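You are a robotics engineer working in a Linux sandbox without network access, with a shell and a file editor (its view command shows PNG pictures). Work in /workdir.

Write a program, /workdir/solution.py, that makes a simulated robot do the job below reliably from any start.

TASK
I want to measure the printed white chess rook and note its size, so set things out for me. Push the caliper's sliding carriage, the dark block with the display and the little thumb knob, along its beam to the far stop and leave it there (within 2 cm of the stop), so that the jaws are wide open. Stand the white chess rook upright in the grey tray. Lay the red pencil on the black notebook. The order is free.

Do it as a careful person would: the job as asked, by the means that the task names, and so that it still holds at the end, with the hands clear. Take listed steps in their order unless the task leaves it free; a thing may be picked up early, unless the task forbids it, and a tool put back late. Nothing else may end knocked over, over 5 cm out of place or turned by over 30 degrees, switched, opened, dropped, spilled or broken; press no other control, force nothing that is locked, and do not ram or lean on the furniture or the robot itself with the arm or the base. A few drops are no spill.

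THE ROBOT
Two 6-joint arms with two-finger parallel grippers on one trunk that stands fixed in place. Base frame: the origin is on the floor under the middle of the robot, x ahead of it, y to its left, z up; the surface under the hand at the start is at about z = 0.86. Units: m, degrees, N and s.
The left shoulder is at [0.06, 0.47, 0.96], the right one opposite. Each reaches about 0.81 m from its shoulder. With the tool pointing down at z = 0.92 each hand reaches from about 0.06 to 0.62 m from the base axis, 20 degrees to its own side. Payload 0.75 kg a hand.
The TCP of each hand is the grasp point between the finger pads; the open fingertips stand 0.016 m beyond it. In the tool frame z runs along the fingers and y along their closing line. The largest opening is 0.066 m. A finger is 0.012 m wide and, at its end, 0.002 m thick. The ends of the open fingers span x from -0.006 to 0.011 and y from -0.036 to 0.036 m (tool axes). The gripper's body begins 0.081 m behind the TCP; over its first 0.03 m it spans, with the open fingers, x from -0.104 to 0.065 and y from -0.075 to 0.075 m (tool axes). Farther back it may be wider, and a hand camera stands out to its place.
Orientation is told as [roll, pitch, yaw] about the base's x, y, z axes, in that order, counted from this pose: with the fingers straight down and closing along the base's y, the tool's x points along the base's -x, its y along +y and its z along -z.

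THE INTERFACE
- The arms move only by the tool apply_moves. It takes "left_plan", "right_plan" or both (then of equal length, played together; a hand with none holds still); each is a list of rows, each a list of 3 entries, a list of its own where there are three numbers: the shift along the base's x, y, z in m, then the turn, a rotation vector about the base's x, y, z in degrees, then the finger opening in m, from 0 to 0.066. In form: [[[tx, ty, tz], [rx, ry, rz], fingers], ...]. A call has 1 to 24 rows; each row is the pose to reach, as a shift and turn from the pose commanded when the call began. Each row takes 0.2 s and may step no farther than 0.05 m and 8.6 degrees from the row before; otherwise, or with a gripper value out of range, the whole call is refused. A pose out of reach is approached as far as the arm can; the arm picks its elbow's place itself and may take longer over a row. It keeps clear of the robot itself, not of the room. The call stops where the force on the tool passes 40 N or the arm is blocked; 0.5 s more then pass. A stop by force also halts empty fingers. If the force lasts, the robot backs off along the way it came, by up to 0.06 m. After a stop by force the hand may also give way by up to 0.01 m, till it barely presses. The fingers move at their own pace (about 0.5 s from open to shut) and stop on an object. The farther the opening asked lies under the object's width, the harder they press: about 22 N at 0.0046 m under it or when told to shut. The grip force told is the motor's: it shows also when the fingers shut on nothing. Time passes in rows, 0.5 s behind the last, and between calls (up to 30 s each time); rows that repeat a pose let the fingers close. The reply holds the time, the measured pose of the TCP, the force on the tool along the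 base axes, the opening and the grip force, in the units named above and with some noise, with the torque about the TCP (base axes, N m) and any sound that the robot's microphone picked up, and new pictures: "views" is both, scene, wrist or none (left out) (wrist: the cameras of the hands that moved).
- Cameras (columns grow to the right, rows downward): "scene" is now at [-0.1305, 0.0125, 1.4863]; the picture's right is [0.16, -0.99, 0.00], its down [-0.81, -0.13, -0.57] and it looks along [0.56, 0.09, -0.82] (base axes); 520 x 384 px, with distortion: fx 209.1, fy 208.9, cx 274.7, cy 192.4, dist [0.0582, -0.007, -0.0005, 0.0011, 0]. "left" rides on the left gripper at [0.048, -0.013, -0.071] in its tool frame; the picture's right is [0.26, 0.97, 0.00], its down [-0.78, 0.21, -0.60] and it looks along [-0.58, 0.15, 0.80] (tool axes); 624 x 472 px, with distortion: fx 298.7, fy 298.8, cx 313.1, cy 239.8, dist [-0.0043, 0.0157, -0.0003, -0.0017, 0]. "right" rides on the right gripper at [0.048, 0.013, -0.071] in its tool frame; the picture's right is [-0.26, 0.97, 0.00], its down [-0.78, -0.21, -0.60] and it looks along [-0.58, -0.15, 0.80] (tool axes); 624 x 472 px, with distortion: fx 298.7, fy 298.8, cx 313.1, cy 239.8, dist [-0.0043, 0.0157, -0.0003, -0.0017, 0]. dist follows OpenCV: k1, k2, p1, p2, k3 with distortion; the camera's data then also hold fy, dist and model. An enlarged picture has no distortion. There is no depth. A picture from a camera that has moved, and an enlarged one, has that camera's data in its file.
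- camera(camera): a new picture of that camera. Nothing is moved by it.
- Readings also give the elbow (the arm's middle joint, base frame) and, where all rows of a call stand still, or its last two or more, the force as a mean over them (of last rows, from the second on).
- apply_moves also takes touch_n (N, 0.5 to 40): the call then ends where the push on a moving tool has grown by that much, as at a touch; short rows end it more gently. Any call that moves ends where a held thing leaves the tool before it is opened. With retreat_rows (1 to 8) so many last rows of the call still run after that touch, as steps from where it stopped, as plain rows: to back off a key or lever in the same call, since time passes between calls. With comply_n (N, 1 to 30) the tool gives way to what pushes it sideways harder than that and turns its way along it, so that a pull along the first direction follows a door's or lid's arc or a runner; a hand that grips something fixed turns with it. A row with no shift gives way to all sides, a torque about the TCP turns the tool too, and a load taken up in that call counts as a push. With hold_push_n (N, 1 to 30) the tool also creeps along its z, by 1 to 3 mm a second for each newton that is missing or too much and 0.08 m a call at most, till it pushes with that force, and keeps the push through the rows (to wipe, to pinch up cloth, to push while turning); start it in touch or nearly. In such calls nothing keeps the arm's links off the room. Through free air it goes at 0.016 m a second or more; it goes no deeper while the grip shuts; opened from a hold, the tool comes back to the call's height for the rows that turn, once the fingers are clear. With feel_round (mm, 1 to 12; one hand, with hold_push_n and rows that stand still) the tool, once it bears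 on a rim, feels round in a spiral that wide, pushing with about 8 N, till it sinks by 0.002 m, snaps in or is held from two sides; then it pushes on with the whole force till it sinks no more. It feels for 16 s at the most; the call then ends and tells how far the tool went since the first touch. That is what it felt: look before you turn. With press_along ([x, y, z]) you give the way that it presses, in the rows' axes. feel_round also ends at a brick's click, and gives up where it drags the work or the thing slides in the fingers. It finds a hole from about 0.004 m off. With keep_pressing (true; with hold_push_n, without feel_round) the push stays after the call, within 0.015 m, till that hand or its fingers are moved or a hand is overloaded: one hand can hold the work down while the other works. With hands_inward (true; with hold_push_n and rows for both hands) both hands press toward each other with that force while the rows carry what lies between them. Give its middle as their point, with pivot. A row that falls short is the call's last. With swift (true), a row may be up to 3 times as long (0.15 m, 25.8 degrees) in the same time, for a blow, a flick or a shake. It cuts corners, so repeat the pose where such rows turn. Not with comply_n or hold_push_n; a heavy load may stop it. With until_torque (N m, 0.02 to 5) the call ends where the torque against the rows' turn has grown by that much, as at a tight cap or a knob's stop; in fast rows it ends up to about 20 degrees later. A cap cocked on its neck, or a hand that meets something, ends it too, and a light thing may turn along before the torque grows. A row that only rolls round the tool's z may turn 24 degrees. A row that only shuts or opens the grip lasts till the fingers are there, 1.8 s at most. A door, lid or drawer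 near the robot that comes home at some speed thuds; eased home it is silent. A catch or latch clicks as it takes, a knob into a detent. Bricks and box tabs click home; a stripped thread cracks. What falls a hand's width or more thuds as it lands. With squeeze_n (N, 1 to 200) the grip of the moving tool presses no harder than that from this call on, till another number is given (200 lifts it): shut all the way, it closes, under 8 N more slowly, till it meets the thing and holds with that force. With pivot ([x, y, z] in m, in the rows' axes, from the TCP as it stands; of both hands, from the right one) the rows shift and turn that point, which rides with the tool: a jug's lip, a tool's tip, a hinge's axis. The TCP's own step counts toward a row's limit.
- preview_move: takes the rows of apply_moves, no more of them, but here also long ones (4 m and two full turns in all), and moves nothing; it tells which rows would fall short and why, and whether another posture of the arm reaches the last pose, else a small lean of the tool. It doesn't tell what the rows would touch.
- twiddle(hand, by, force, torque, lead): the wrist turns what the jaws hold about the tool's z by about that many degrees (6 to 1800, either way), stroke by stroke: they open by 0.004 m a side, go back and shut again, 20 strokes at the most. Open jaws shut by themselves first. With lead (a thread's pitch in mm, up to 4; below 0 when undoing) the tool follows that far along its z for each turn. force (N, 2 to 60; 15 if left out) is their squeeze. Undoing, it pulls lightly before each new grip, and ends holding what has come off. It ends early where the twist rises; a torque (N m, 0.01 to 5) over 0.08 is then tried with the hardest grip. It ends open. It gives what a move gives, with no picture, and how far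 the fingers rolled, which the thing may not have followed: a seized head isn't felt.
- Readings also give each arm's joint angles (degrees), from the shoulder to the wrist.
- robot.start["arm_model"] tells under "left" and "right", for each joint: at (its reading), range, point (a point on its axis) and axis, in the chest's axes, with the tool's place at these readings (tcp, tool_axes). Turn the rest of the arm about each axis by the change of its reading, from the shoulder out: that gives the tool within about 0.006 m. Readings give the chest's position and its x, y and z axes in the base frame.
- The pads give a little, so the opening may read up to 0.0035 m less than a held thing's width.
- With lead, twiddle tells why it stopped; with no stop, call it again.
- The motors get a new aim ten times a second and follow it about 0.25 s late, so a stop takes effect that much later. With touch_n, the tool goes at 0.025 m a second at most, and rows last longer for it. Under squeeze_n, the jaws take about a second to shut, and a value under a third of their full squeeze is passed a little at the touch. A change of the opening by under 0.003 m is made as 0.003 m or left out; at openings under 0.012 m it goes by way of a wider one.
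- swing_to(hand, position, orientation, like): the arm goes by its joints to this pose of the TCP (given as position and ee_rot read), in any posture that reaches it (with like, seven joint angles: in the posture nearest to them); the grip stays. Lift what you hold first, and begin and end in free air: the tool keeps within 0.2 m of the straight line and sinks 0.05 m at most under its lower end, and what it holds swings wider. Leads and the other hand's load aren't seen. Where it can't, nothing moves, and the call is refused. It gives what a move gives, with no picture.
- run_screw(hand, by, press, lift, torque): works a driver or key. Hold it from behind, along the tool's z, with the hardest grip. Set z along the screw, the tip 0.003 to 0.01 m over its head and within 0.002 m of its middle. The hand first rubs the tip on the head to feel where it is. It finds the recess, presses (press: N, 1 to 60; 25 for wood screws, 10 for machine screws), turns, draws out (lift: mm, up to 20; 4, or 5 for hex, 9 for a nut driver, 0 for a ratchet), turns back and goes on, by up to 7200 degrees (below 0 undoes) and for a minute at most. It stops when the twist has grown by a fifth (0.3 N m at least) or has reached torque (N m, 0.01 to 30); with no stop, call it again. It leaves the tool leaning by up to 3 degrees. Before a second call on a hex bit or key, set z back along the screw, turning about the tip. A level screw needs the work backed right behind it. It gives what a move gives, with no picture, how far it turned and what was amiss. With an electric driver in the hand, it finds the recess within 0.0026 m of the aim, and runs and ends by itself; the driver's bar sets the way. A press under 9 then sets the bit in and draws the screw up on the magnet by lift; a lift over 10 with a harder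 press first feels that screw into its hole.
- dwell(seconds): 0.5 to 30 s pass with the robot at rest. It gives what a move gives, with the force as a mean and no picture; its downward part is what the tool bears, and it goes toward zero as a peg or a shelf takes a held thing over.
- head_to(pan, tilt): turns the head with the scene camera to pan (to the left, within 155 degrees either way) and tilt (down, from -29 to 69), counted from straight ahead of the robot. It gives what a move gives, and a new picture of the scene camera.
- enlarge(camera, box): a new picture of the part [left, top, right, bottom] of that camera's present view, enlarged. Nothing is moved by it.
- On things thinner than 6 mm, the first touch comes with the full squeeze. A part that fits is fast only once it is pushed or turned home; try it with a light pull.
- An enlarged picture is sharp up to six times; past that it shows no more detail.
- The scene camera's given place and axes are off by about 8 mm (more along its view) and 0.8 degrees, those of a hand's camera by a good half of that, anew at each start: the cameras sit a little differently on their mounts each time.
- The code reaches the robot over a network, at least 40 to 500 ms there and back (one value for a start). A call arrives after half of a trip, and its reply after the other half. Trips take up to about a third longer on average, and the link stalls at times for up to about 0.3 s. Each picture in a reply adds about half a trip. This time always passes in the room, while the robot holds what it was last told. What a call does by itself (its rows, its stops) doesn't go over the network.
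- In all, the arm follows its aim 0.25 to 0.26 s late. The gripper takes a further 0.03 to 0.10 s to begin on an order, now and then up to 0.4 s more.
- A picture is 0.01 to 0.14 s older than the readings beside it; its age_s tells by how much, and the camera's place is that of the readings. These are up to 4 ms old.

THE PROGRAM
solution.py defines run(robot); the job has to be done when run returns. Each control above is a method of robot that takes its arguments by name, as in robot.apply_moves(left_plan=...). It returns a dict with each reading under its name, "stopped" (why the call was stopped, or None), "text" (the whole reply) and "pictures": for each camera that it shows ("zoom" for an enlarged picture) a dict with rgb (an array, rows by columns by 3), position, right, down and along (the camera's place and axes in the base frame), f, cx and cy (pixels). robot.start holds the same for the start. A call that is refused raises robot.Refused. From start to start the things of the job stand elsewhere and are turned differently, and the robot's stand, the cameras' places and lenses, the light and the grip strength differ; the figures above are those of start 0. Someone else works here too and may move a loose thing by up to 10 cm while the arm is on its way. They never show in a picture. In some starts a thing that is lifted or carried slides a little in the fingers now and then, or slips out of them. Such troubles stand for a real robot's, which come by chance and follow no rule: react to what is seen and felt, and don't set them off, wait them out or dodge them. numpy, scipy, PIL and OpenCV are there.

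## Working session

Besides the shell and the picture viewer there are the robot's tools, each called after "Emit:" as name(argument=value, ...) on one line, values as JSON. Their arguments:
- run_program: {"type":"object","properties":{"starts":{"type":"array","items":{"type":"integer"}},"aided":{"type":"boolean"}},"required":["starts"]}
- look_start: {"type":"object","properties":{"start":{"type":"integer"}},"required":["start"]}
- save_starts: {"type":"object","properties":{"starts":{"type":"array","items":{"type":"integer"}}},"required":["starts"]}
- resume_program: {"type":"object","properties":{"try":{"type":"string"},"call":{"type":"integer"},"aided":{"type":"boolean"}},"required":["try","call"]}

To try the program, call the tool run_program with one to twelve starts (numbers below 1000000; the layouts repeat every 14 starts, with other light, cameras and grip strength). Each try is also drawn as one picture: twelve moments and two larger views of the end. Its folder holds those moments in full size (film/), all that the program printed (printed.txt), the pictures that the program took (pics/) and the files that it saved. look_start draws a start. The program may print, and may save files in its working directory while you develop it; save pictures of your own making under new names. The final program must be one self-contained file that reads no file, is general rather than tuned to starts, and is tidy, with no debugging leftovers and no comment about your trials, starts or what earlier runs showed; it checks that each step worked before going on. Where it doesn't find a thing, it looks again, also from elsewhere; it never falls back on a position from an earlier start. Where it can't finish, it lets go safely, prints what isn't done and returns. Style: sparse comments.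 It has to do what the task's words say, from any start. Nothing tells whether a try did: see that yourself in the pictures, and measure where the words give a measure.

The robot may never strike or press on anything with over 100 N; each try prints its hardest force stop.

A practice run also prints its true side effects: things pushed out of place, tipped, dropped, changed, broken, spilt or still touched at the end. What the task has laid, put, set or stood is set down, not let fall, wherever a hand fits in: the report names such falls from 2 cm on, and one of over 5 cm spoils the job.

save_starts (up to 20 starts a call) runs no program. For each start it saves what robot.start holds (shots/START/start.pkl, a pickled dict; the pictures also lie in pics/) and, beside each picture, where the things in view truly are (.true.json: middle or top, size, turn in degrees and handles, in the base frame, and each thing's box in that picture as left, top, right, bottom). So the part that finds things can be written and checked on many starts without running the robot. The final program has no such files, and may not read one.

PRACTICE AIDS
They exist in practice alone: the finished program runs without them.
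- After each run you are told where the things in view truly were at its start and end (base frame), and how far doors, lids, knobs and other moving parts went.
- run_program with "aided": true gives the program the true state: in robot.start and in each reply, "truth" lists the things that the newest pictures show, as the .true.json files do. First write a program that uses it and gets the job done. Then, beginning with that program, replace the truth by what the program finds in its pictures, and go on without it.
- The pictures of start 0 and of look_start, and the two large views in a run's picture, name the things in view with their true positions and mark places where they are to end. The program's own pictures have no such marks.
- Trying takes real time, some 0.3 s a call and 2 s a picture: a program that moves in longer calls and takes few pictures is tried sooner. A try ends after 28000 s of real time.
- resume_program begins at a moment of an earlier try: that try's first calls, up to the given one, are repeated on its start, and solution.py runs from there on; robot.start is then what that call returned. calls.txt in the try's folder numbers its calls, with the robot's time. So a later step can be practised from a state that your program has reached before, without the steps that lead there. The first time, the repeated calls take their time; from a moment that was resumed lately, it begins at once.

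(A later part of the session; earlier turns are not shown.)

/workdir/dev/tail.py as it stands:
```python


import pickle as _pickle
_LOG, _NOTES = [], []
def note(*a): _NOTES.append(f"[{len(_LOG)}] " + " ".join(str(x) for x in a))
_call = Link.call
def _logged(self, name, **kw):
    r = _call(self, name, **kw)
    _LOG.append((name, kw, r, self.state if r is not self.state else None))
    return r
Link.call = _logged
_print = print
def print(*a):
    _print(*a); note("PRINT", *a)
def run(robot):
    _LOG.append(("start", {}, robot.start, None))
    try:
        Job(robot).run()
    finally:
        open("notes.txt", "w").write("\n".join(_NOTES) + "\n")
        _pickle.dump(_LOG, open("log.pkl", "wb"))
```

Emit:
run_program(starts=[99,97], aided=true)

```text
start 99: the program ran to its end; ended at 163 s after 79 calls; force stops 0; side effects: none; picture: runs/027_start99/film.png
truly, at the start (base frame, m): caliper slider middle [0.323, -0.209, 0.868], slid to 0.0 (shut 0.0, open 0.12); chess rook middle [0.545, -0.023, 0.884], turned 47.0 degrees; parts tray top [0.49, 0.173, 0.864], turned 1.0 degrees; pencil middle [0.34, 0.063, 0.864], turned -68.0 degrees; notebook middle [0.341, 0.45, 0.866], turned -140.0 degrees; caliper middle [0.34, -0.145, 0.862], turned 90.0 degrees; parts tray middle [0.49, 0.173, 0.874], turned 1.0 degrees; corner bracket middle [0.515, -0.13, 0.88], turned 106.0 degrees; kit cup middle [0.545, 0.42, 0.888], turned 90.0 degrees; soldering iron middle [0.591, 0.25, 0.899], turned -90.0 degrees; chess pawn middle [0.565, -0.085, 0.882], turned -55.0 degrees; soldering iron rest middle [0.625, 0.25, 0.883], turned -90.0 degrees; bearing drawer middle [0.394, -0.055, 0.715], slid to 0.0 (shut 0.0, open 0.336); tinned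 lamp board middle [0.565, -0.2, 0.866], turned -86.0 degrees; nut cup middle [0.545, 0.53, 0.89], turned 90.0 degrees; hand tool drawer middle [0.394, 0.435, 0.715], slid to 0.0 (shut 0.0, open 0.336)
truly, at the end (base frame, m): caliper slider middle [0.323, -0.209, 0.868], slid to 0.0 (shut 0.0, open 0.12); chess rook middle [0.491, 0.174, 0.888], turned 139.0 degrees; parts tray top [0.491, 0.172, 0.864], turned 1.0 degrees; pencil middle [0.34, 0.063, 0.864], turned -68.0 degrees; notebook middle [0.341, 0.45, 0.866], turned -140.0 degrees; mug middle [0.35, -0.632, 0.907], turned 90.0 degrees; screw cup middle [0.545, 0.63, 0.89], turned 90.0 degrees
truly, parts that move: caliper slider slides from 0 (shut) to 120 (open) mm: 0 at the start, 0 to 0 on the way, 0 at the end; bearing drawer slides from 0 (shut) to 336 (open) mm: 0 at the start, 0 to 0 on the way, 0 at the end; hand tool drawer slides from 0 (shut) to 336 (open) mm: 0 at the start, 0 to 0 on the way, 0 at the end; soldering station heat dial turns from 0 (shut) to 120 (open) degrees: 0 at the start, 0 to 0 on the way, 0 at the end; soldering station power switch turns from 0 (shut) to 44 (open) degrees: -0 at the start, -0 to -0 on the way, -0 at the end; reflow plate power switch turns from 0 (shut) to 44 (open) degrees: -0 at the start, -0 to -0 on the way, -0 at the end
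All done.

start 97: the program ran to its end; ended at 179 s after 74 calls; force stops 0; side effects: none; picture: runs/027_start97/film.png
truly, at the start (base frame, m): caliper slider middle [0.323, -0.209, 0.868], slid to 0.0 (shut 0.0, open 0.12); chess rook middle [0.534, -0.009, 0.884], turned 137.0 degrees; parts tray top [0.629, 0.144, 0.864], turned 88.0 degrees; pencil middle [0.263, 0.072, 0.864], turned 85.0 degrees; notebook middle [0.377, 0.368, 0.866], turned -86.0 degrees; caliper middle [0.34, -0.145, 0.862], turned 90.0 degrees; corner bracket middle [0.515, -0.13, 0.88], turned 106.0 degrees; chess pawn middle [0.565, -0.085, 0.882], turned -55.0 degrees; bearing drawer middle [0.394, -0.055, 0.715], slid to 0.0 (shut 0.0, open 0.336); tinned lamp board middle [0.565, -0.2, 0.866], turned -86.0 degrees; soldering iron middle [0.591, 0.25, 0.899], turned -90.0 degrees; parts tray middle [0.629, 0.144, 0.874], turned 88.0 degrees; soldering iron rest middle [0.625, 0.25, 0.883], turned -90.0 degrees; kit cup middle [0.545, 0.42, 0.888], turned 90.0 degrees; pasted sensor board middle [0.565, -0.3, 0.866], turned -96.0 degrees
truly, at the end (base frame, m): caliper slider middle [0.323, -0.209, 0.868], slid to 0.0 (shut 0.0, open 0.12); chess rook middle [0.632, 0.145, 0.888], turned 138.0 degrees; parts tray top [0.629, 0.144, 0.864], turned 88.0 degrees; pencil middle [0.263, 0.072, 0.864], turned 85.0 degrees; notebook middle [0.377, 0.368, 0.866], turned -86.0 degrees; mug middle [0.35, -0.632, 0.907], turned 90.0 degrees
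truly, parts that move: caliper slider slides from 0 (shut) to 120 (open) mm: 0 at the start, 0 to 0 on the way, 0 at the end; bearing drawer slides from 0 (shut) to 336 (open) mm: 0 at the start, 0 to 0 on the way, 0 at the end; soldering station heat dial turns from 0 (shut) to 120 (open) degrees: 0 at the start, 0 to 0 on the way, 0 at the end; soldering station power switch turns from 0 (shut) to 44 (open) degrees: -0 at the start, -0 to -0 on the way, -0 at the end; reflow plate power switch turns from 0 (shut) to 44 (open) degrees: -0 at the start, -0 to -0 on the way, -0 at the end
All done.
```

```bash
cd /workdir && ls; ls dev src; cat dev/build.sh; dev/build.sh; python3 dev/lint.py; wc -l solution.py
```

```text
dev
layouts.txt
pics
runs
shots
solution.py
src
start0
v
dev:
build.sh
collect.py
drop.py
ed.py
end.py
exp_head.py
few.py
final_020.py
final_025.py
geo.py
held.py
hide.py
lib.py
lib2.py
lint.py
log.py
mont.py
pic.py
probe.py
relay.py
rep.py
show.py
slides.py
slip.py
sol_011.py
sol_014.py
sol_019.py
stall.py
stats.py
steep.py
t1.py
t10.py
t11.py
t12.py
t13.py
t14.py
t15.py
t16.py
t2.py
t20.py
t21.py
t22.py
t23.py
t24.py
t25.py
t26.py
t27.py
t28.py
t29.py
t3.py
t30.py
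t31.py
t32.py
t33.py
t34.py
t4.py
t5.py
t6.py
t7.py
t8.py
t9.py
tail.py
trk.py

src:
a_core.py
c_shapes.py
e_fit.py
g_find.py
m_arm.py
n_plan.py
p_job.py
#!/bin/bash
cd /workdir
if [ "$1" = dev ]; then cat src/*.py dev/tail.py $2 > solution.py; else cat src/*.py | grep -v '^ *note(' > solution.py; fi
python3 -m pyflakes solution.py 2>/dev/null; python3 -c "import ast;ast.parse(open('solution.py').read())" && wc -l solution.py
1449 solution.py
unused local limbs ['eye']
unused import numpy
max len 120 False False
1449 solution.py
```

```bash
cd /workdir && sed -n 1,520p solution.py
```

```text
"""Opens the caliper, stands the white rook in the grey tray, lays the red pencil on the notebook."""
import itertools
from functools import lru_cache, partial

import cv2
import numpy as np
from scipy import ndimage
from scipy.spatial.transform import Rotation

TABLE = 0.86
UP = np.array([0.0, 0.0, 1.0])
TOOL_DOWN = np.diag([-1.0, 1.0, -1.0])
TIP = 0.016  # fingertips beyond the TCP
PAD = np.array([0.003, 0.0, 0.001])  # middle of the finger pads, in the tool frame
LENS = np.array([0.048, 0.0, -0.071])
WIDE, ROOK_OPENING, SIDE_OPENING, PENCIL_OPENING, PUSH_OPENING = 0.066, 0.052, 0.044, 0.03, 0.008
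SHOULDER = {"left": np.array([0.06, 0.47, 0.96]), "right": np.array([0.06, -0.47, 0.96])}
UPPER_ARM, FOREARM, HAND, REACH = 0.306, 0.300, 0.200, 0.77
DETOUR = 3.0  # the cost of setting a thing down on the way
PARK = {"left": np.array([0.20, 0.60, 1.15, 0, 0, 0]), "right": np.array([0.20, -0.60, 1.15, 0, 0, 0])}


class Trouble(Exception):
    """A step did not work; the job is looked at afresh."""


# ---------------------------------------------------------------- geometry
# A pose is [x, y, z, roll, pitch, yaw] of the TCP, in m and degrees; a place is (position, rotation matrix).

def wrap(angle, period=360.0):
    return (angle + period / 2) % period - period / 2


def heading(angle):
    return np.array([np.cos(np.radians(angle)), np.sin(np.radians(angle)), 0.0])


def bearing(v):
    return np.degrees(np.arctan2(v[1], v[0]))


def unit(v):
    return v / np.maximum(np.linalg.norm(v, axis=-1, keepdims=True), 1e-12)


def euler(angles):
    return Rotation.from_euler("xyz", angles, degrees=True).as_matrix()


def axes(pose):
    return euler(pose[3:]) @ TOOL_DOWN


def shifted(pose, d):
    return np.r_[pose[:3] + d, pose[3:]]


def backed(pose, distance):
    return shifted(pose, -distance * axes(pose)[:, 2])


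def upright(xy, yaw, z=TABLE):
    return np.r_[xy[:2], z], euler([0, 0, yaw])


def stands(place):
    return place[1][2, 2] > 0.9


def yaw_of(place):
    return bearing(place[1][:, 0])


def world(place, points):
    return place[0] + np.asarray(points) @ place[1].T


def local(place, points):
    return (points - place[0]) @ place[1]


def compose(frame, place):
    return world(frame, place[0]), frame[1] @ place[1]


def relative(frame, place):
    return local(frame, place[0]), frame[1].T @ place[1]


def posture(side, pose):
    """Shoulder-to-wrist distance, wrist bend, forearm roll and hand roll for a pose."""
    tool = axes(pose)
    w = pose[:3] - HAND * tool[:, 2] - SHOULDER[side]
    span = np.linalg.norm(w)
    out = unit(w * [1, 1, 0])
    cos = (span ** 2 + FOREARM ** 2 - UPPER_ARM ** 2) / (2 * span * FOREARM)
    slope = np.arcsin(w[2] / span) - np.arccos(min(cos, 1.0))
    forearm = np.cos(slope) * out + np.sin(slope) * UP
    level, hinge = np.cross(UP, out), unit(np.cross(forearm, tool[:, 2]))
    bend = np.arccos(np.clip(forearm @ tool[:, 2], -1, 1))
    twist = np.arctan2(np.cross(level, hinge) @ forearm, level @ hinge)
    roll = np.arctan2(np.cross(hinge, tool[:, 1]) @ tool[:, 2], hinge @ tool[:, 1])
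    return (span, *np.degrees([bend, twist, roll]))


def strain(side, pose):
    """0 for an easy pose, rising toward the arm's limits, infinite beyond them."""
    span, bend, twist, roll = posture(side, pose)
    if not 0.22 < span < 0.598 or not 12 < bend < 116 or abs(twist) > 120 or abs(roll) > 160:
        return np.inf
    return ((max(0, span - 0.565) / 0.025) ** 2 + (max(0, 28 - bend, bend - 104) / 12) ** 2
            + (twist / 90) ** 2 + (roll / 200) ** 2)


def unwound(side, pose):
    """The same pose with its yaw counted the way that the wrist reaches it."""
    near = bearing(pose[:3] - SHOULDER[side]) - posture(side, pose)[3]
    return np.r_[pose[:5], near + wrap(pose[5] - near)]


def way(side, start, end, speed):
    """Poses 0.2 s apart on a straight way, eased at both ends; the hand's lean changes by the shortest turn."""
    a, b = (np.r_[p[:3], Rotation.from_matrix(euler(p[3:]) @ euler([0, 0, -p[5]])).as_rotvec(degrees=True), p[5]]
            for p in (unwound(side, start), unwound(side, end)))
    rows = max(np.linalg.norm((b - a)[:3]) / (0.2 * speed), (np.linalg.norm((b - a)[3:6]) + abs(b[6] - a[6])) / 6.5)
    t = np.linspace(0, 1, int(1.25 * rows) + 2)[1:, None]
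    p = a + (t - 0.25 * np.sin(2 * np.pi * t) / (2 * np.pi)) * (b - a)
    turns = Rotation.from_rotvec(p[:, 3:6], degrees=True) * Rotation.from_euler("z", p[:, 6:], degrees=True)
    return list(np.c_[p[:, :3], turns.as_euler("xyz", degrees=True)])


# ---------------------------------------------------------------- cameras

class View:
    """A picture with its camera."""

    def __init__(self, picture):
        self.rgb = np.ascontiguousarray(picture["rgb"], np.uint8)
        self.origin = np.array(picture["position"], float)
        u, _, vt = np.linalg.svd(np.array([picture[k] for k in ("right", "down", "along")], float).T)
        self.axes = u @ vt
        self.f = np.array([picture["f"], picture.get("fy") or picture["f"]], float)
        self.centre = np.array([picture["cx"], picture["cy"]], float)
        dist = picture.get("dist")
        self.dist = np.zeros(5) if dist is None else np.array(dist, float)
        self.size = np.array(self.rgb.shape[1::-1])

    def project(self, points):
        c = (np.asarray(points, float) - self.origin) @ self.axes
        depth = np.maximum(c[..., 2], 1e-3)
        x, y = np.clip(c[..., 0] / depth, -2, 2), np.clip(c[..., 1] / depth, -2, 2)
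        k1, k2, p1, p2, k3 = self.dist
        r2 = x * x + y * y
        radial = 1 + r2 * (k1 + r2 * (k2 + r2 * k3))
        u = x * radial + 2 * p1 * x * y + p2 * (r2 + 2 * x * x)
        v = y * radial + p1 * (r2 + 2 * y * y) + 2 * p2 * x * y
        return np.stack([u, v], -1) * self.f + self.centre

    def ray(self, pixels):
        pixels = np.asarray(pixels, float)
        flat = cv2.undistortPoints(((pixels - self.centre) / self.f).reshape(-1, 1, 2), np.eye(3), self.dist)
        flat = flat.reshape(pixels.shape)
        return unit(np.concatenate([flat, np.ones_like(flat[..., :1])], -1) @ self.axes.T)

    def at_height(self, pixels, z):
        d = self.ray(pixels)
        return self.origin + d * ((z - self.origin[2]) / np.minimum(d[..., 2:], -1e-3))

    def contains(self, pixels, margin=1):
        return ((pixels >= margin) & (pixels <= self.size - 1 - margin)).all(-1)


# ---------------------------------------------------------------- shapes
# Each shape has its origin under its middle.

def stroke(corners, step, closed=False):
    """Points and tangents along a polyline, as rows of six."""
    corners = np.array(corners, float)
    rows = []
    for a, b in zip(corners, np.roll(corners, -1, 0) if closed else corners[1:]):
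        n = max(1, round(np.linalg.norm(b - a) / step))
        rows += [np.r_[a + (b - a) * (i + 0.5) / n, unit(b - a)] for i in range(n)]
    return np.array(rows)


def rectangle(x0, x1, y0, y1, z, step):
    return stroke([(x0, y0, z), (x1, y0, z), (x1, y1, z), (x0, y1, z)], step, closed=True)


def circle(radius, z, count):
    a = np.linspace(0, 2 * np.pi, count, endpoint=False)
    return np.c_[radius * np.cos(a), radius * np.sin(a), np.full(count, z), -np.sin(a), np.cos(a), np.zeros(count)]


def in_box(p, x0, x1, y0, y1, z0, z1, skin=0.0004):
    return ((p > np.array([x0, y0, z0]) + skin) & (p < np.array([x1, y1, z1]) - skin)).all(-1)


class Shape:
    extent = 0.06
    creases = np.zeros((0, 6))

    def solid(self, p):
        return np.zeros(p.shape[:-1], bool)

    def limbs(self, eye):
        """Lines that show only where they are the silhouette."""
        return np.zeros((0, 6))

    def hidden(self, lines, eye, way=1):
        steps = way * np.r_[0.001, np.arange(0.002, self.extent, 0.002)][:, None, None]
        return self.solid(lines[:, :3] + steps * unit(eye - lines[:, :3])).any(0)

    def outline(self, view, place):
        """The lines that this camera would see, in the shape's own frame."""
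        eye = (view.origin - place[0]) @ place[1]
        limbs = self.limbs(eye)
        lines = np.vstack([self.creases, limbs[~self.hidden(limbs, eye, -1)]])
        return lines[~self.hidden(lines, eye)]

    def cover(self, view, place):
        """The pixels that the shape may hide."""
        (a, b), mask = self.half + 0.003, np.zeros(view.rgb.shape[:2], np.uint8)
        box = itertools.product(np.linspace(-a, a, 12), (-b, b), (0, self.height))
        pixels = view.project(world(place, list(box)))
        return cv2.fillConvexPoly(mask, cv2.convexHull(pixels.astype(np.int32)), 1) > 0


class Rook(Shape):
    profile = np.array([(0, 0.017), (0.0052, 0.0171), (0.0079, 0.0164), (0.0114, 0.0121), (0.0364, 0.009),
                        (0.0397, 0.0131), (0.048, 0.0131)])
    merlon = (0.0064, 0.0125, -0.0027, 0.0027, 0.048, 0.054)
    half, height, head, waist = np.array([0.017, 0.017]), 0.054, np.array([0, 0, 0.044]), np.array([0, 0, 0.026])
    flat, propped = 95.3, (64, 127)  # its tilt when it lies, and when it leans on the tray's wall

    def __init__(self, merlons=True):
        self.turns = [euler([0, 0, a]) for a in range(0, 360, 72)] if merlons else []
        top = rectangle(*self.merlon[:4], self.height, 0.003)
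        foot = circle(self.profile[0, 1], 0, 40)
        self.creases = np.vstack([foot] + [np.c_[top[:, :3] @ t.T, top[:, 3:] @ t.T] for t in self.turns])

    def width(self, point):
        return 2 * np.interp(point[2] - 0.004, *self.profile.T)

    def rest(self, turn):
        """How high its origin is over what it rests on, turned like this."""
        z, r = np.vstack([self.profile, (self.height, self.merlon[1])]).T
        return (r * np.hypot(*turn[:2, 2]) - z * turn[2, 2]).max()

    def tilted(self, xy, yaw, tilt):
        """Its place on the bench with its waist over xy and its head tilted toward yaw."""
        turn = euler([0, tilt, yaw])
        return np.r_[(xy[:2] - (turn @ self.waist)[:2]), TABLE + self.rest(turn)], turn

    def solid(self, p):
        radius = np.interp(p[..., 2], *self.profile.T, left=0, right=0)
        inside = np.hypot(p[..., 0], p[..., 1]) < radius - 0.0004
        for turn in self.turns:
            inside |= in_box(p @ turn, *self.merlon)
        return inside

    def limbs(self, eye):
        lines = [circle(r, z, 40) for z, r in self.profile[[-2] if self.turns else [-2, -1]]]
        far, toward = np.hypot(eye[0], eye[1]), np.arctan2(eye[1], eye[0])
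        for z in np.arange(0.001, 0.048, 0.0012):
            r = np.interp(z, *self.profile.T)
            slope = (np.interp(z + 0.0005, *self.profile.T) - np.interp(z - 0.0005, *self.profile.T)) / 0.001
            cos = (r + slope * (eye[2] - z)) / max(far, 1e-6)
            if abs(cos) < 1:
                for a in (toward + np.arccos(cos), toward - np.arccos(cos)):
                    out = np.array([np.cos(a), np.sin(a), 0])
                    across = np.cross(unit(out - slope * UP), unit(eye - r * out - z * UP))
                    lines.append([np.r_[r * out + z * UP, across]])
        return np.vstack(lines)


class Tray(Shape):
    extent = 0.15
    half, wall, floor, height = np.array([0.060, 0.045]), 0.003, 0.004, 0.028

    def __init__(self):
        (a, b), w = self.half, self.wall
        self.creases = np.vstack([self.sides(a, b, self.height), self.sides(a - w, b - w, self.height),
                                  self.sides(a, b, 0.001), self.sides(a - w, b - w, self.floor)[::2]])

    @staticmethod
    def sides(a, b, z):
        lines = rectangle(-a, a, -b, b, z, 0.005)
        return lines[(np.abs(lines[:, :2]) < [a - 0.005, b - 0.005]).any(1)]

    def solid(self, p):
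        (a, b), w = self.half, self.wall
        return in_box(p, -a, a, -b, b, 0, self.height) & ~in_box(p, w - a, a - w, w - b, b - w, self.floor, 1, -0.0004)

    def gap(self, p):
        """How far points are from its walls."""
        beside = np.abs((np.abs(p[..., :2]) - self.half + self.wall / 2).max(-1)) - self.wall / 2
        return np.maximum(beside, p[..., 2] - self.height)

    def screen(self, view, place, xy):
        """The pixels in which the near walls hide a thing at xy, if that is inside the tray."""
        mask = np.zeros(view.rgb.shape[:2], np.uint8)
        corners, eye = self.half * np.array([(1, 1), (-1, 1), (-1, -1), (1, -1)]), local(place, view.origin)[:2]
        if (np.abs(local(place, np.r_[xy[:2], TABLE])[:2]) < self.half).all():
            for a, b in zip(corners, np.roll(corners, 1, 0)):
                if (eye - a) @ (a + b) > 0:
                    wall = world(place, [(*a, 0), (*a, self.height + 0.002), (*b, self.height + 0.002), (*b, 0)])
                    cv2.fillConvexPoly(mask, view.project(wall).astype(np.int32), 1)
        return mask > 0


class Pencil(Shape):
    half, height, paint = np.array([0.086, 0.004]), 0.008, np.array([0.069, 0.004])


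class Notebook(Shape):
    extent = 0.02
    half, height = np.array([0.105, 0.075]), 0.0125

    def __init__(self):
        a, b = self.half
        self.creases = rectangle(-a, a, -b, b, self.height, 0.006)


class Caliper(Shape):
    """Origin under the middle of the beam, x toward the far stop, jaws toward -y."""
    extent = 0.03
    half, travel, height = np.array([0.105, 0.012]), 0.12, 0.0145

    def __init__(self, slid):
        self.slid, c, z = slid, slid - 0.065, 0.004
        self.top = np.array([c, 0, self.height])
        self.block = (c - 0.0245, c + 0.0245, -0.012, 0.012, 0.0, self.height)
        jaw = [(c - 0.026, -0.013, z), (c - 0.026, -0.048, z), (c - 0.016, -0.048, z), (c - 0.016, -0.013, z)]
        beam = [(c + 0.025, -0.008, z), (0.104, -0.008, z), (0.104, 0.008, z), (c + 0.025, 0.008, z)]
        head = [(c - 0.025, 0.008, z), (-0.105, 0.008, z), (-0.105, -0.048, z), (-0.091, -0.048, z),
                (-0.091, -0.008, z), (c - 0.025, -0.008, z)]
        self.creases = np.vstack([rectangle(*self.block[:4], self.height, 0.003),
                                  rectangle(c - 0.017, c + 0.012, -0.0058, 0.0058, self.height, 0.002),
                                  stroke(jaw, 0.004), stroke(beam, 0.004), stroke(head, 0.0035)])

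    def solid(self, p):
        return in_box(p, *self.block)


class Fingers(Shape):
    """The fingertips' outline in the tool frame."""
    extent = 0.002
    corners = np.array([(0.016, 0.0114, -0.014), (0.0087, 0.001, TIP), (-0.0006, 0.0003, TIP),
                        (-0.0094, 0.0021, -0.019)])

    def __init__(self, opening):
        self.opening = opening
        self.creases = np.vstack([stroke(self.finger(self.corners, side), 0.001) for side in (-1, 1)])

    def finger(self, points, side):
        return (np.array(points) + [0, self.opening / 2, 0]) * [1, side, 1]

    def cover(self, view, place):
        """The pixels that the fingers hide."""
        rim = np.vstack([(0.02, 0.08, -0.028), (0.02, 0.016, -0.028), self.corners, (-0.021, 0.003, -0.064),
                         (0.0, 0.06, -0.07)])
        mask = np.zeros(view.rgb.shape[:2], np.uint8)
        for side in (-1, 1):
            pixels = view.project(world(place, self.finger(rim, side)))
            cv2.fillPoly(mask, [np.round(pixels).astype(np.int32)], 1)
        return cv2.dilate(mask, np.ones((9, 9), np.uint8)) > 0


ROOK, PLAIN_ROOK, TRAY, PENCIL, NOTEBOOK = Rook(), Rook(merlons=False), Tray(), Pencil(), Notebook()


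# ---------------------------------------------------------------- fitting shapes to pictures

class Edges:
    """Oriented colour edges of a view; `blind` marks pixels that tell nothing."""
    BINS = 12

    def __init__(self, view, blind=None, unseen=0.12):
        self.view, self.unseen = view, unseen
        self.blind = np.zeros(view.rgb.shape[:2], bool) if blind is None else blind
        r, g, b = np.moveaxis(view.rgb.astype(np.float32), -1, 0)
        self.colour = np.dstack([(r + g + b) / 3, 0.9 * (r - b), 0.9 * (r - g)])
        self.level = cv2.GaussianBlur(self.colour[..., 0], (0, 0), 5) + 30
        self.fine = self.tensor(1.0)
        self.cache = {}

    def tensor(self, sigma):
        smooth = cv2.GaussianBlur(self.colour, (0, 0), sigma)
        gx, gy = (cv2.Sobel(smooth, cv2.CV_32F, *d) / (8 * self.level[..., None]) for d in ((1, 0), (0, 1)))
        return np.dstack([(gx * gx).sum(-1), (gx * gy).sum(-1), (gy * gy).sum(-1)])

    @staticmethod
    def response(tensor, normals, floor):
        """How strongly an edge runs across the normal: its energy, and a score from 0 to 1."""
        nx, ny = normals[..., 0], normals[..., 1]
        across = tensor[..., 0] * nx * nx + 2 * tensor[..., 1] * nx * ny + tensor[..., 2] * ny * ny
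        total = tensor[..., 0] + tensor[..., 2]
        return across, np.maximum(4 * across - 3 * total, 0) / (total + floor ** 2)

    def oriented(self, sigma):
        if sigma not in self.cache:
            tensor = self.tensor(sigma)
            maps = [self.response(tensor, heading(180 * k / self.BINS).astype(np.float32), 0.028 / sigma)[1]
                    for k in range(self.BINS)]
            self.cache[sigma] = np.pad(np.where(self.blind, np.float32(0.25), maps), ((0, 0), (1, 1), (1, 1)),
                                       constant_values=0.25)
        return self.cache[sigma]

    @classmethod
    def bins(cls, normals):
        return np.round(np.arctan2(normals[..., 1], normals[..., 0]) / np.pi * cls.BINS).astype(int) % cls.BINS

    def trace(self, lines, place):
        points = world(place, lines[:, :3])
        pixels = self.view.project(points)
        way = unit(self.view.project(points + 0.0005 * lines[:, 3:] @ place[1].T) - pixels)
        return pixels, np.c_[-way[:, 1], way[:, 0]]

    def usable(self, pixels):
        u, v = np.clip(np.round(pixels), 0, self.view.size - 1).astype(int).T
        return self.view.contains(pixels, 3) & ~self.blind[v, u]

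    def profiles(self, pixels, normals, offsets):
        at = (pixels[:, None] + offsets[:, None] * normals[:, None]).astype(np.float32)
        tensor = cv2.remap(self.fine, at[..., 0], at[..., 1], cv2.INTER_LINEAR)
        return self.response(tensor, normals[:, None], 0.02)

    def score(self, shape, place):
        """The share of the outline that lies on edges, discounted where little of it is in sight."""
        lines = shape.outline(self.view, place)
        pixels, normals = self.trace(lines, place)
        ok = self.usable(pixels)
        if ok.sum() < 12:
            return 0.0
        weights = 1 - (unit(lines[:, :3] - local(place, self.view.origin)) * lines[:, 3:]).sum(1) ** 2
        hits = self.profiles(pixels[ok], normals[ok], np.zeros(1))[1][:, 0]
        return float(hits @ weights[ok] / (weights @ np.where(ok, 1, self.unseen)))

    def refine(self, shape, place, spread, reaches=(6, 4, 3, 2, 2)):
        """Draws the outline onto the nearest edges; spread is the leeway in x, y, z and about them."""
        pivot = place[1] @ shape.outline(self.view, place)[:, :3].mean(0)

        def moved(x):
            turn = Rotation.from_rotvec(x[3:] * spread[3:], degrees=True).as_matrix()
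            return place[0] + x[:3] * spread[:3] + pivot - turn @ pivot, turn @ place[1]

        x = np.zeros(6)
        for reach in reaches:
            lines = shape.outline(self.view, moved(x))
            pixels, normals = self.trace(lines, moved(x))
            ok = self.usable(pixels)
            if ok.sum() < 12:
                break
            lines, pixels, normals = lines[ok], pixels[ok], normals[ok]
            offsets = np.arange(-reach, reach + 0.01, 0.25)
            energy, hits = self.profiles(pixels, normals, offsets)
            best = np.argmax(np.abs(energy) ** 0.3 * hits * np.exp(-0.5 * (offsets / reach) ** 2), 1)
            gaps, trust = offsets[best], hits[np.arange(len(best)), best]
            slopes = np.array([((self.trace(lines, moved(x + d))[0] - pixels) * normals).sum(1) / 0.01
                               for d in 0.01 * np.eye(6)]).T
            step = np.zeros(6)
            for _ in range(5):
                weights = 0.2 * trust / (1 + ((gaps - slopes @ step) / (0.35 * reach)) ** 2)
                step = np.linalg.solve(slopes.T * weights @ slopes + np.eye(6), slopes.T * weights @ gaps - x)
            x = x + step
        return moved(x)

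    def locate(self, shape, guesses, radius, spread, sigma=2.0, keep=4, level=None):
        """Slides each guess up to `radius` metres over the picture; gives the best (score, place) near that level."""
        view, maps, spread = self.view, self.oriented(sigma), np.array(spread, float)
        found = []
        for place in guesses:
            lines = shape.outline(view, place)
            if len(lines) < 12:
                continue
            middle = world(place, lines[:, :3].mean(0))
            distance = np.linalg.norm(middle - view.origin)
            pixels, normals = self.trace(lines, place)
            n = int(radius * view.f[0] / distance / sigma) + 1
            shifts = np.arange(-n, n + 1) * sigma
            u, v = (np.clip(np.round(pixels[:, k, None] + shifts + 1), 0, view.size[k] + 1).astype(int) for k in (0, 1))
            votes = maps[self.bins(normals)[:, None, None], v[:, :, None], u[:, None, :]].mean(0)
            row, column = np.unravel_index(votes.argmax(), votes.shape)
            pixel = view.project(middle) + shifts[[column, row]]
            position = place[0] + view.origin + distance * view.ray(pixel) - middle
            doubt = 0.0 if level is None else ((position[2] - level) / 0.08) ** 2
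            found.append((votes.max() - doubt, (position, place[1])))
        found.sort(key=lambda f: -f[0])
        reaches = sigma * np.array([3, 2, 1.5, 1.2, 1.0])
        places = [self.refine(shape, place, spread, reaches) for _, place in found[:keep]]
        return max(((self.score(shape, p), p) for p in places), key=lambda f: f[0], default=(0.0, guesses[0]))


# ---------------------------------------------------------------- finding things

def mosaic(pictures):
    """One view from several enlargements by the same camera."""
    f = max(p["f"] for p in pictures)
    centres = np.array([[p["cx"], p["cy"]] for p in pictures])
    scales = np.array([[f / p["f"]] for p in pictures])
    centre = (centres * scales).max(0)
    size = (centre + (np.array([p["rgb"].shape[1::-1] for p in pictures]) - centres) * scales).max(0).astype(int)
    rgb = np.zeros((size[1], size[0], 3), np.uint8)
    for p, k, shift in zip(pictures, scales[:, 0], centre - centres * scales):
        cv2.warpAffine(np.ascontiguousarray(p["rgb"], np.uint8), np.c_[k * np.eye(2), shift], rgb.shape[1::-1], rgb,
                       cv2.INTER_LINEAR, cv2.BORDER_TRANSPARENT)
    return View(dict(pictures[0], rgb=rgb, f=f, fy=f, cx=centre[0], cy=centre[1]))


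def ramp(value, low, high):
    return np.clip((value - low) / (high - low), 0, 1).astype(np.float32)


class Colours:
    """How grey, white and red each pixel is, judged against the wood in the same picture."""

    def __init__(self, view):
        r, g, b = np.moveaxis(np.log(cv2.GaussianBlur(view.rgb.astype(np.float32), (0, 0), 0.7) + 12), -1, 0)
        light, warm, tint = (r + g + b) / 3, r - b, 0.6 * r - g + 0.4 * b
```

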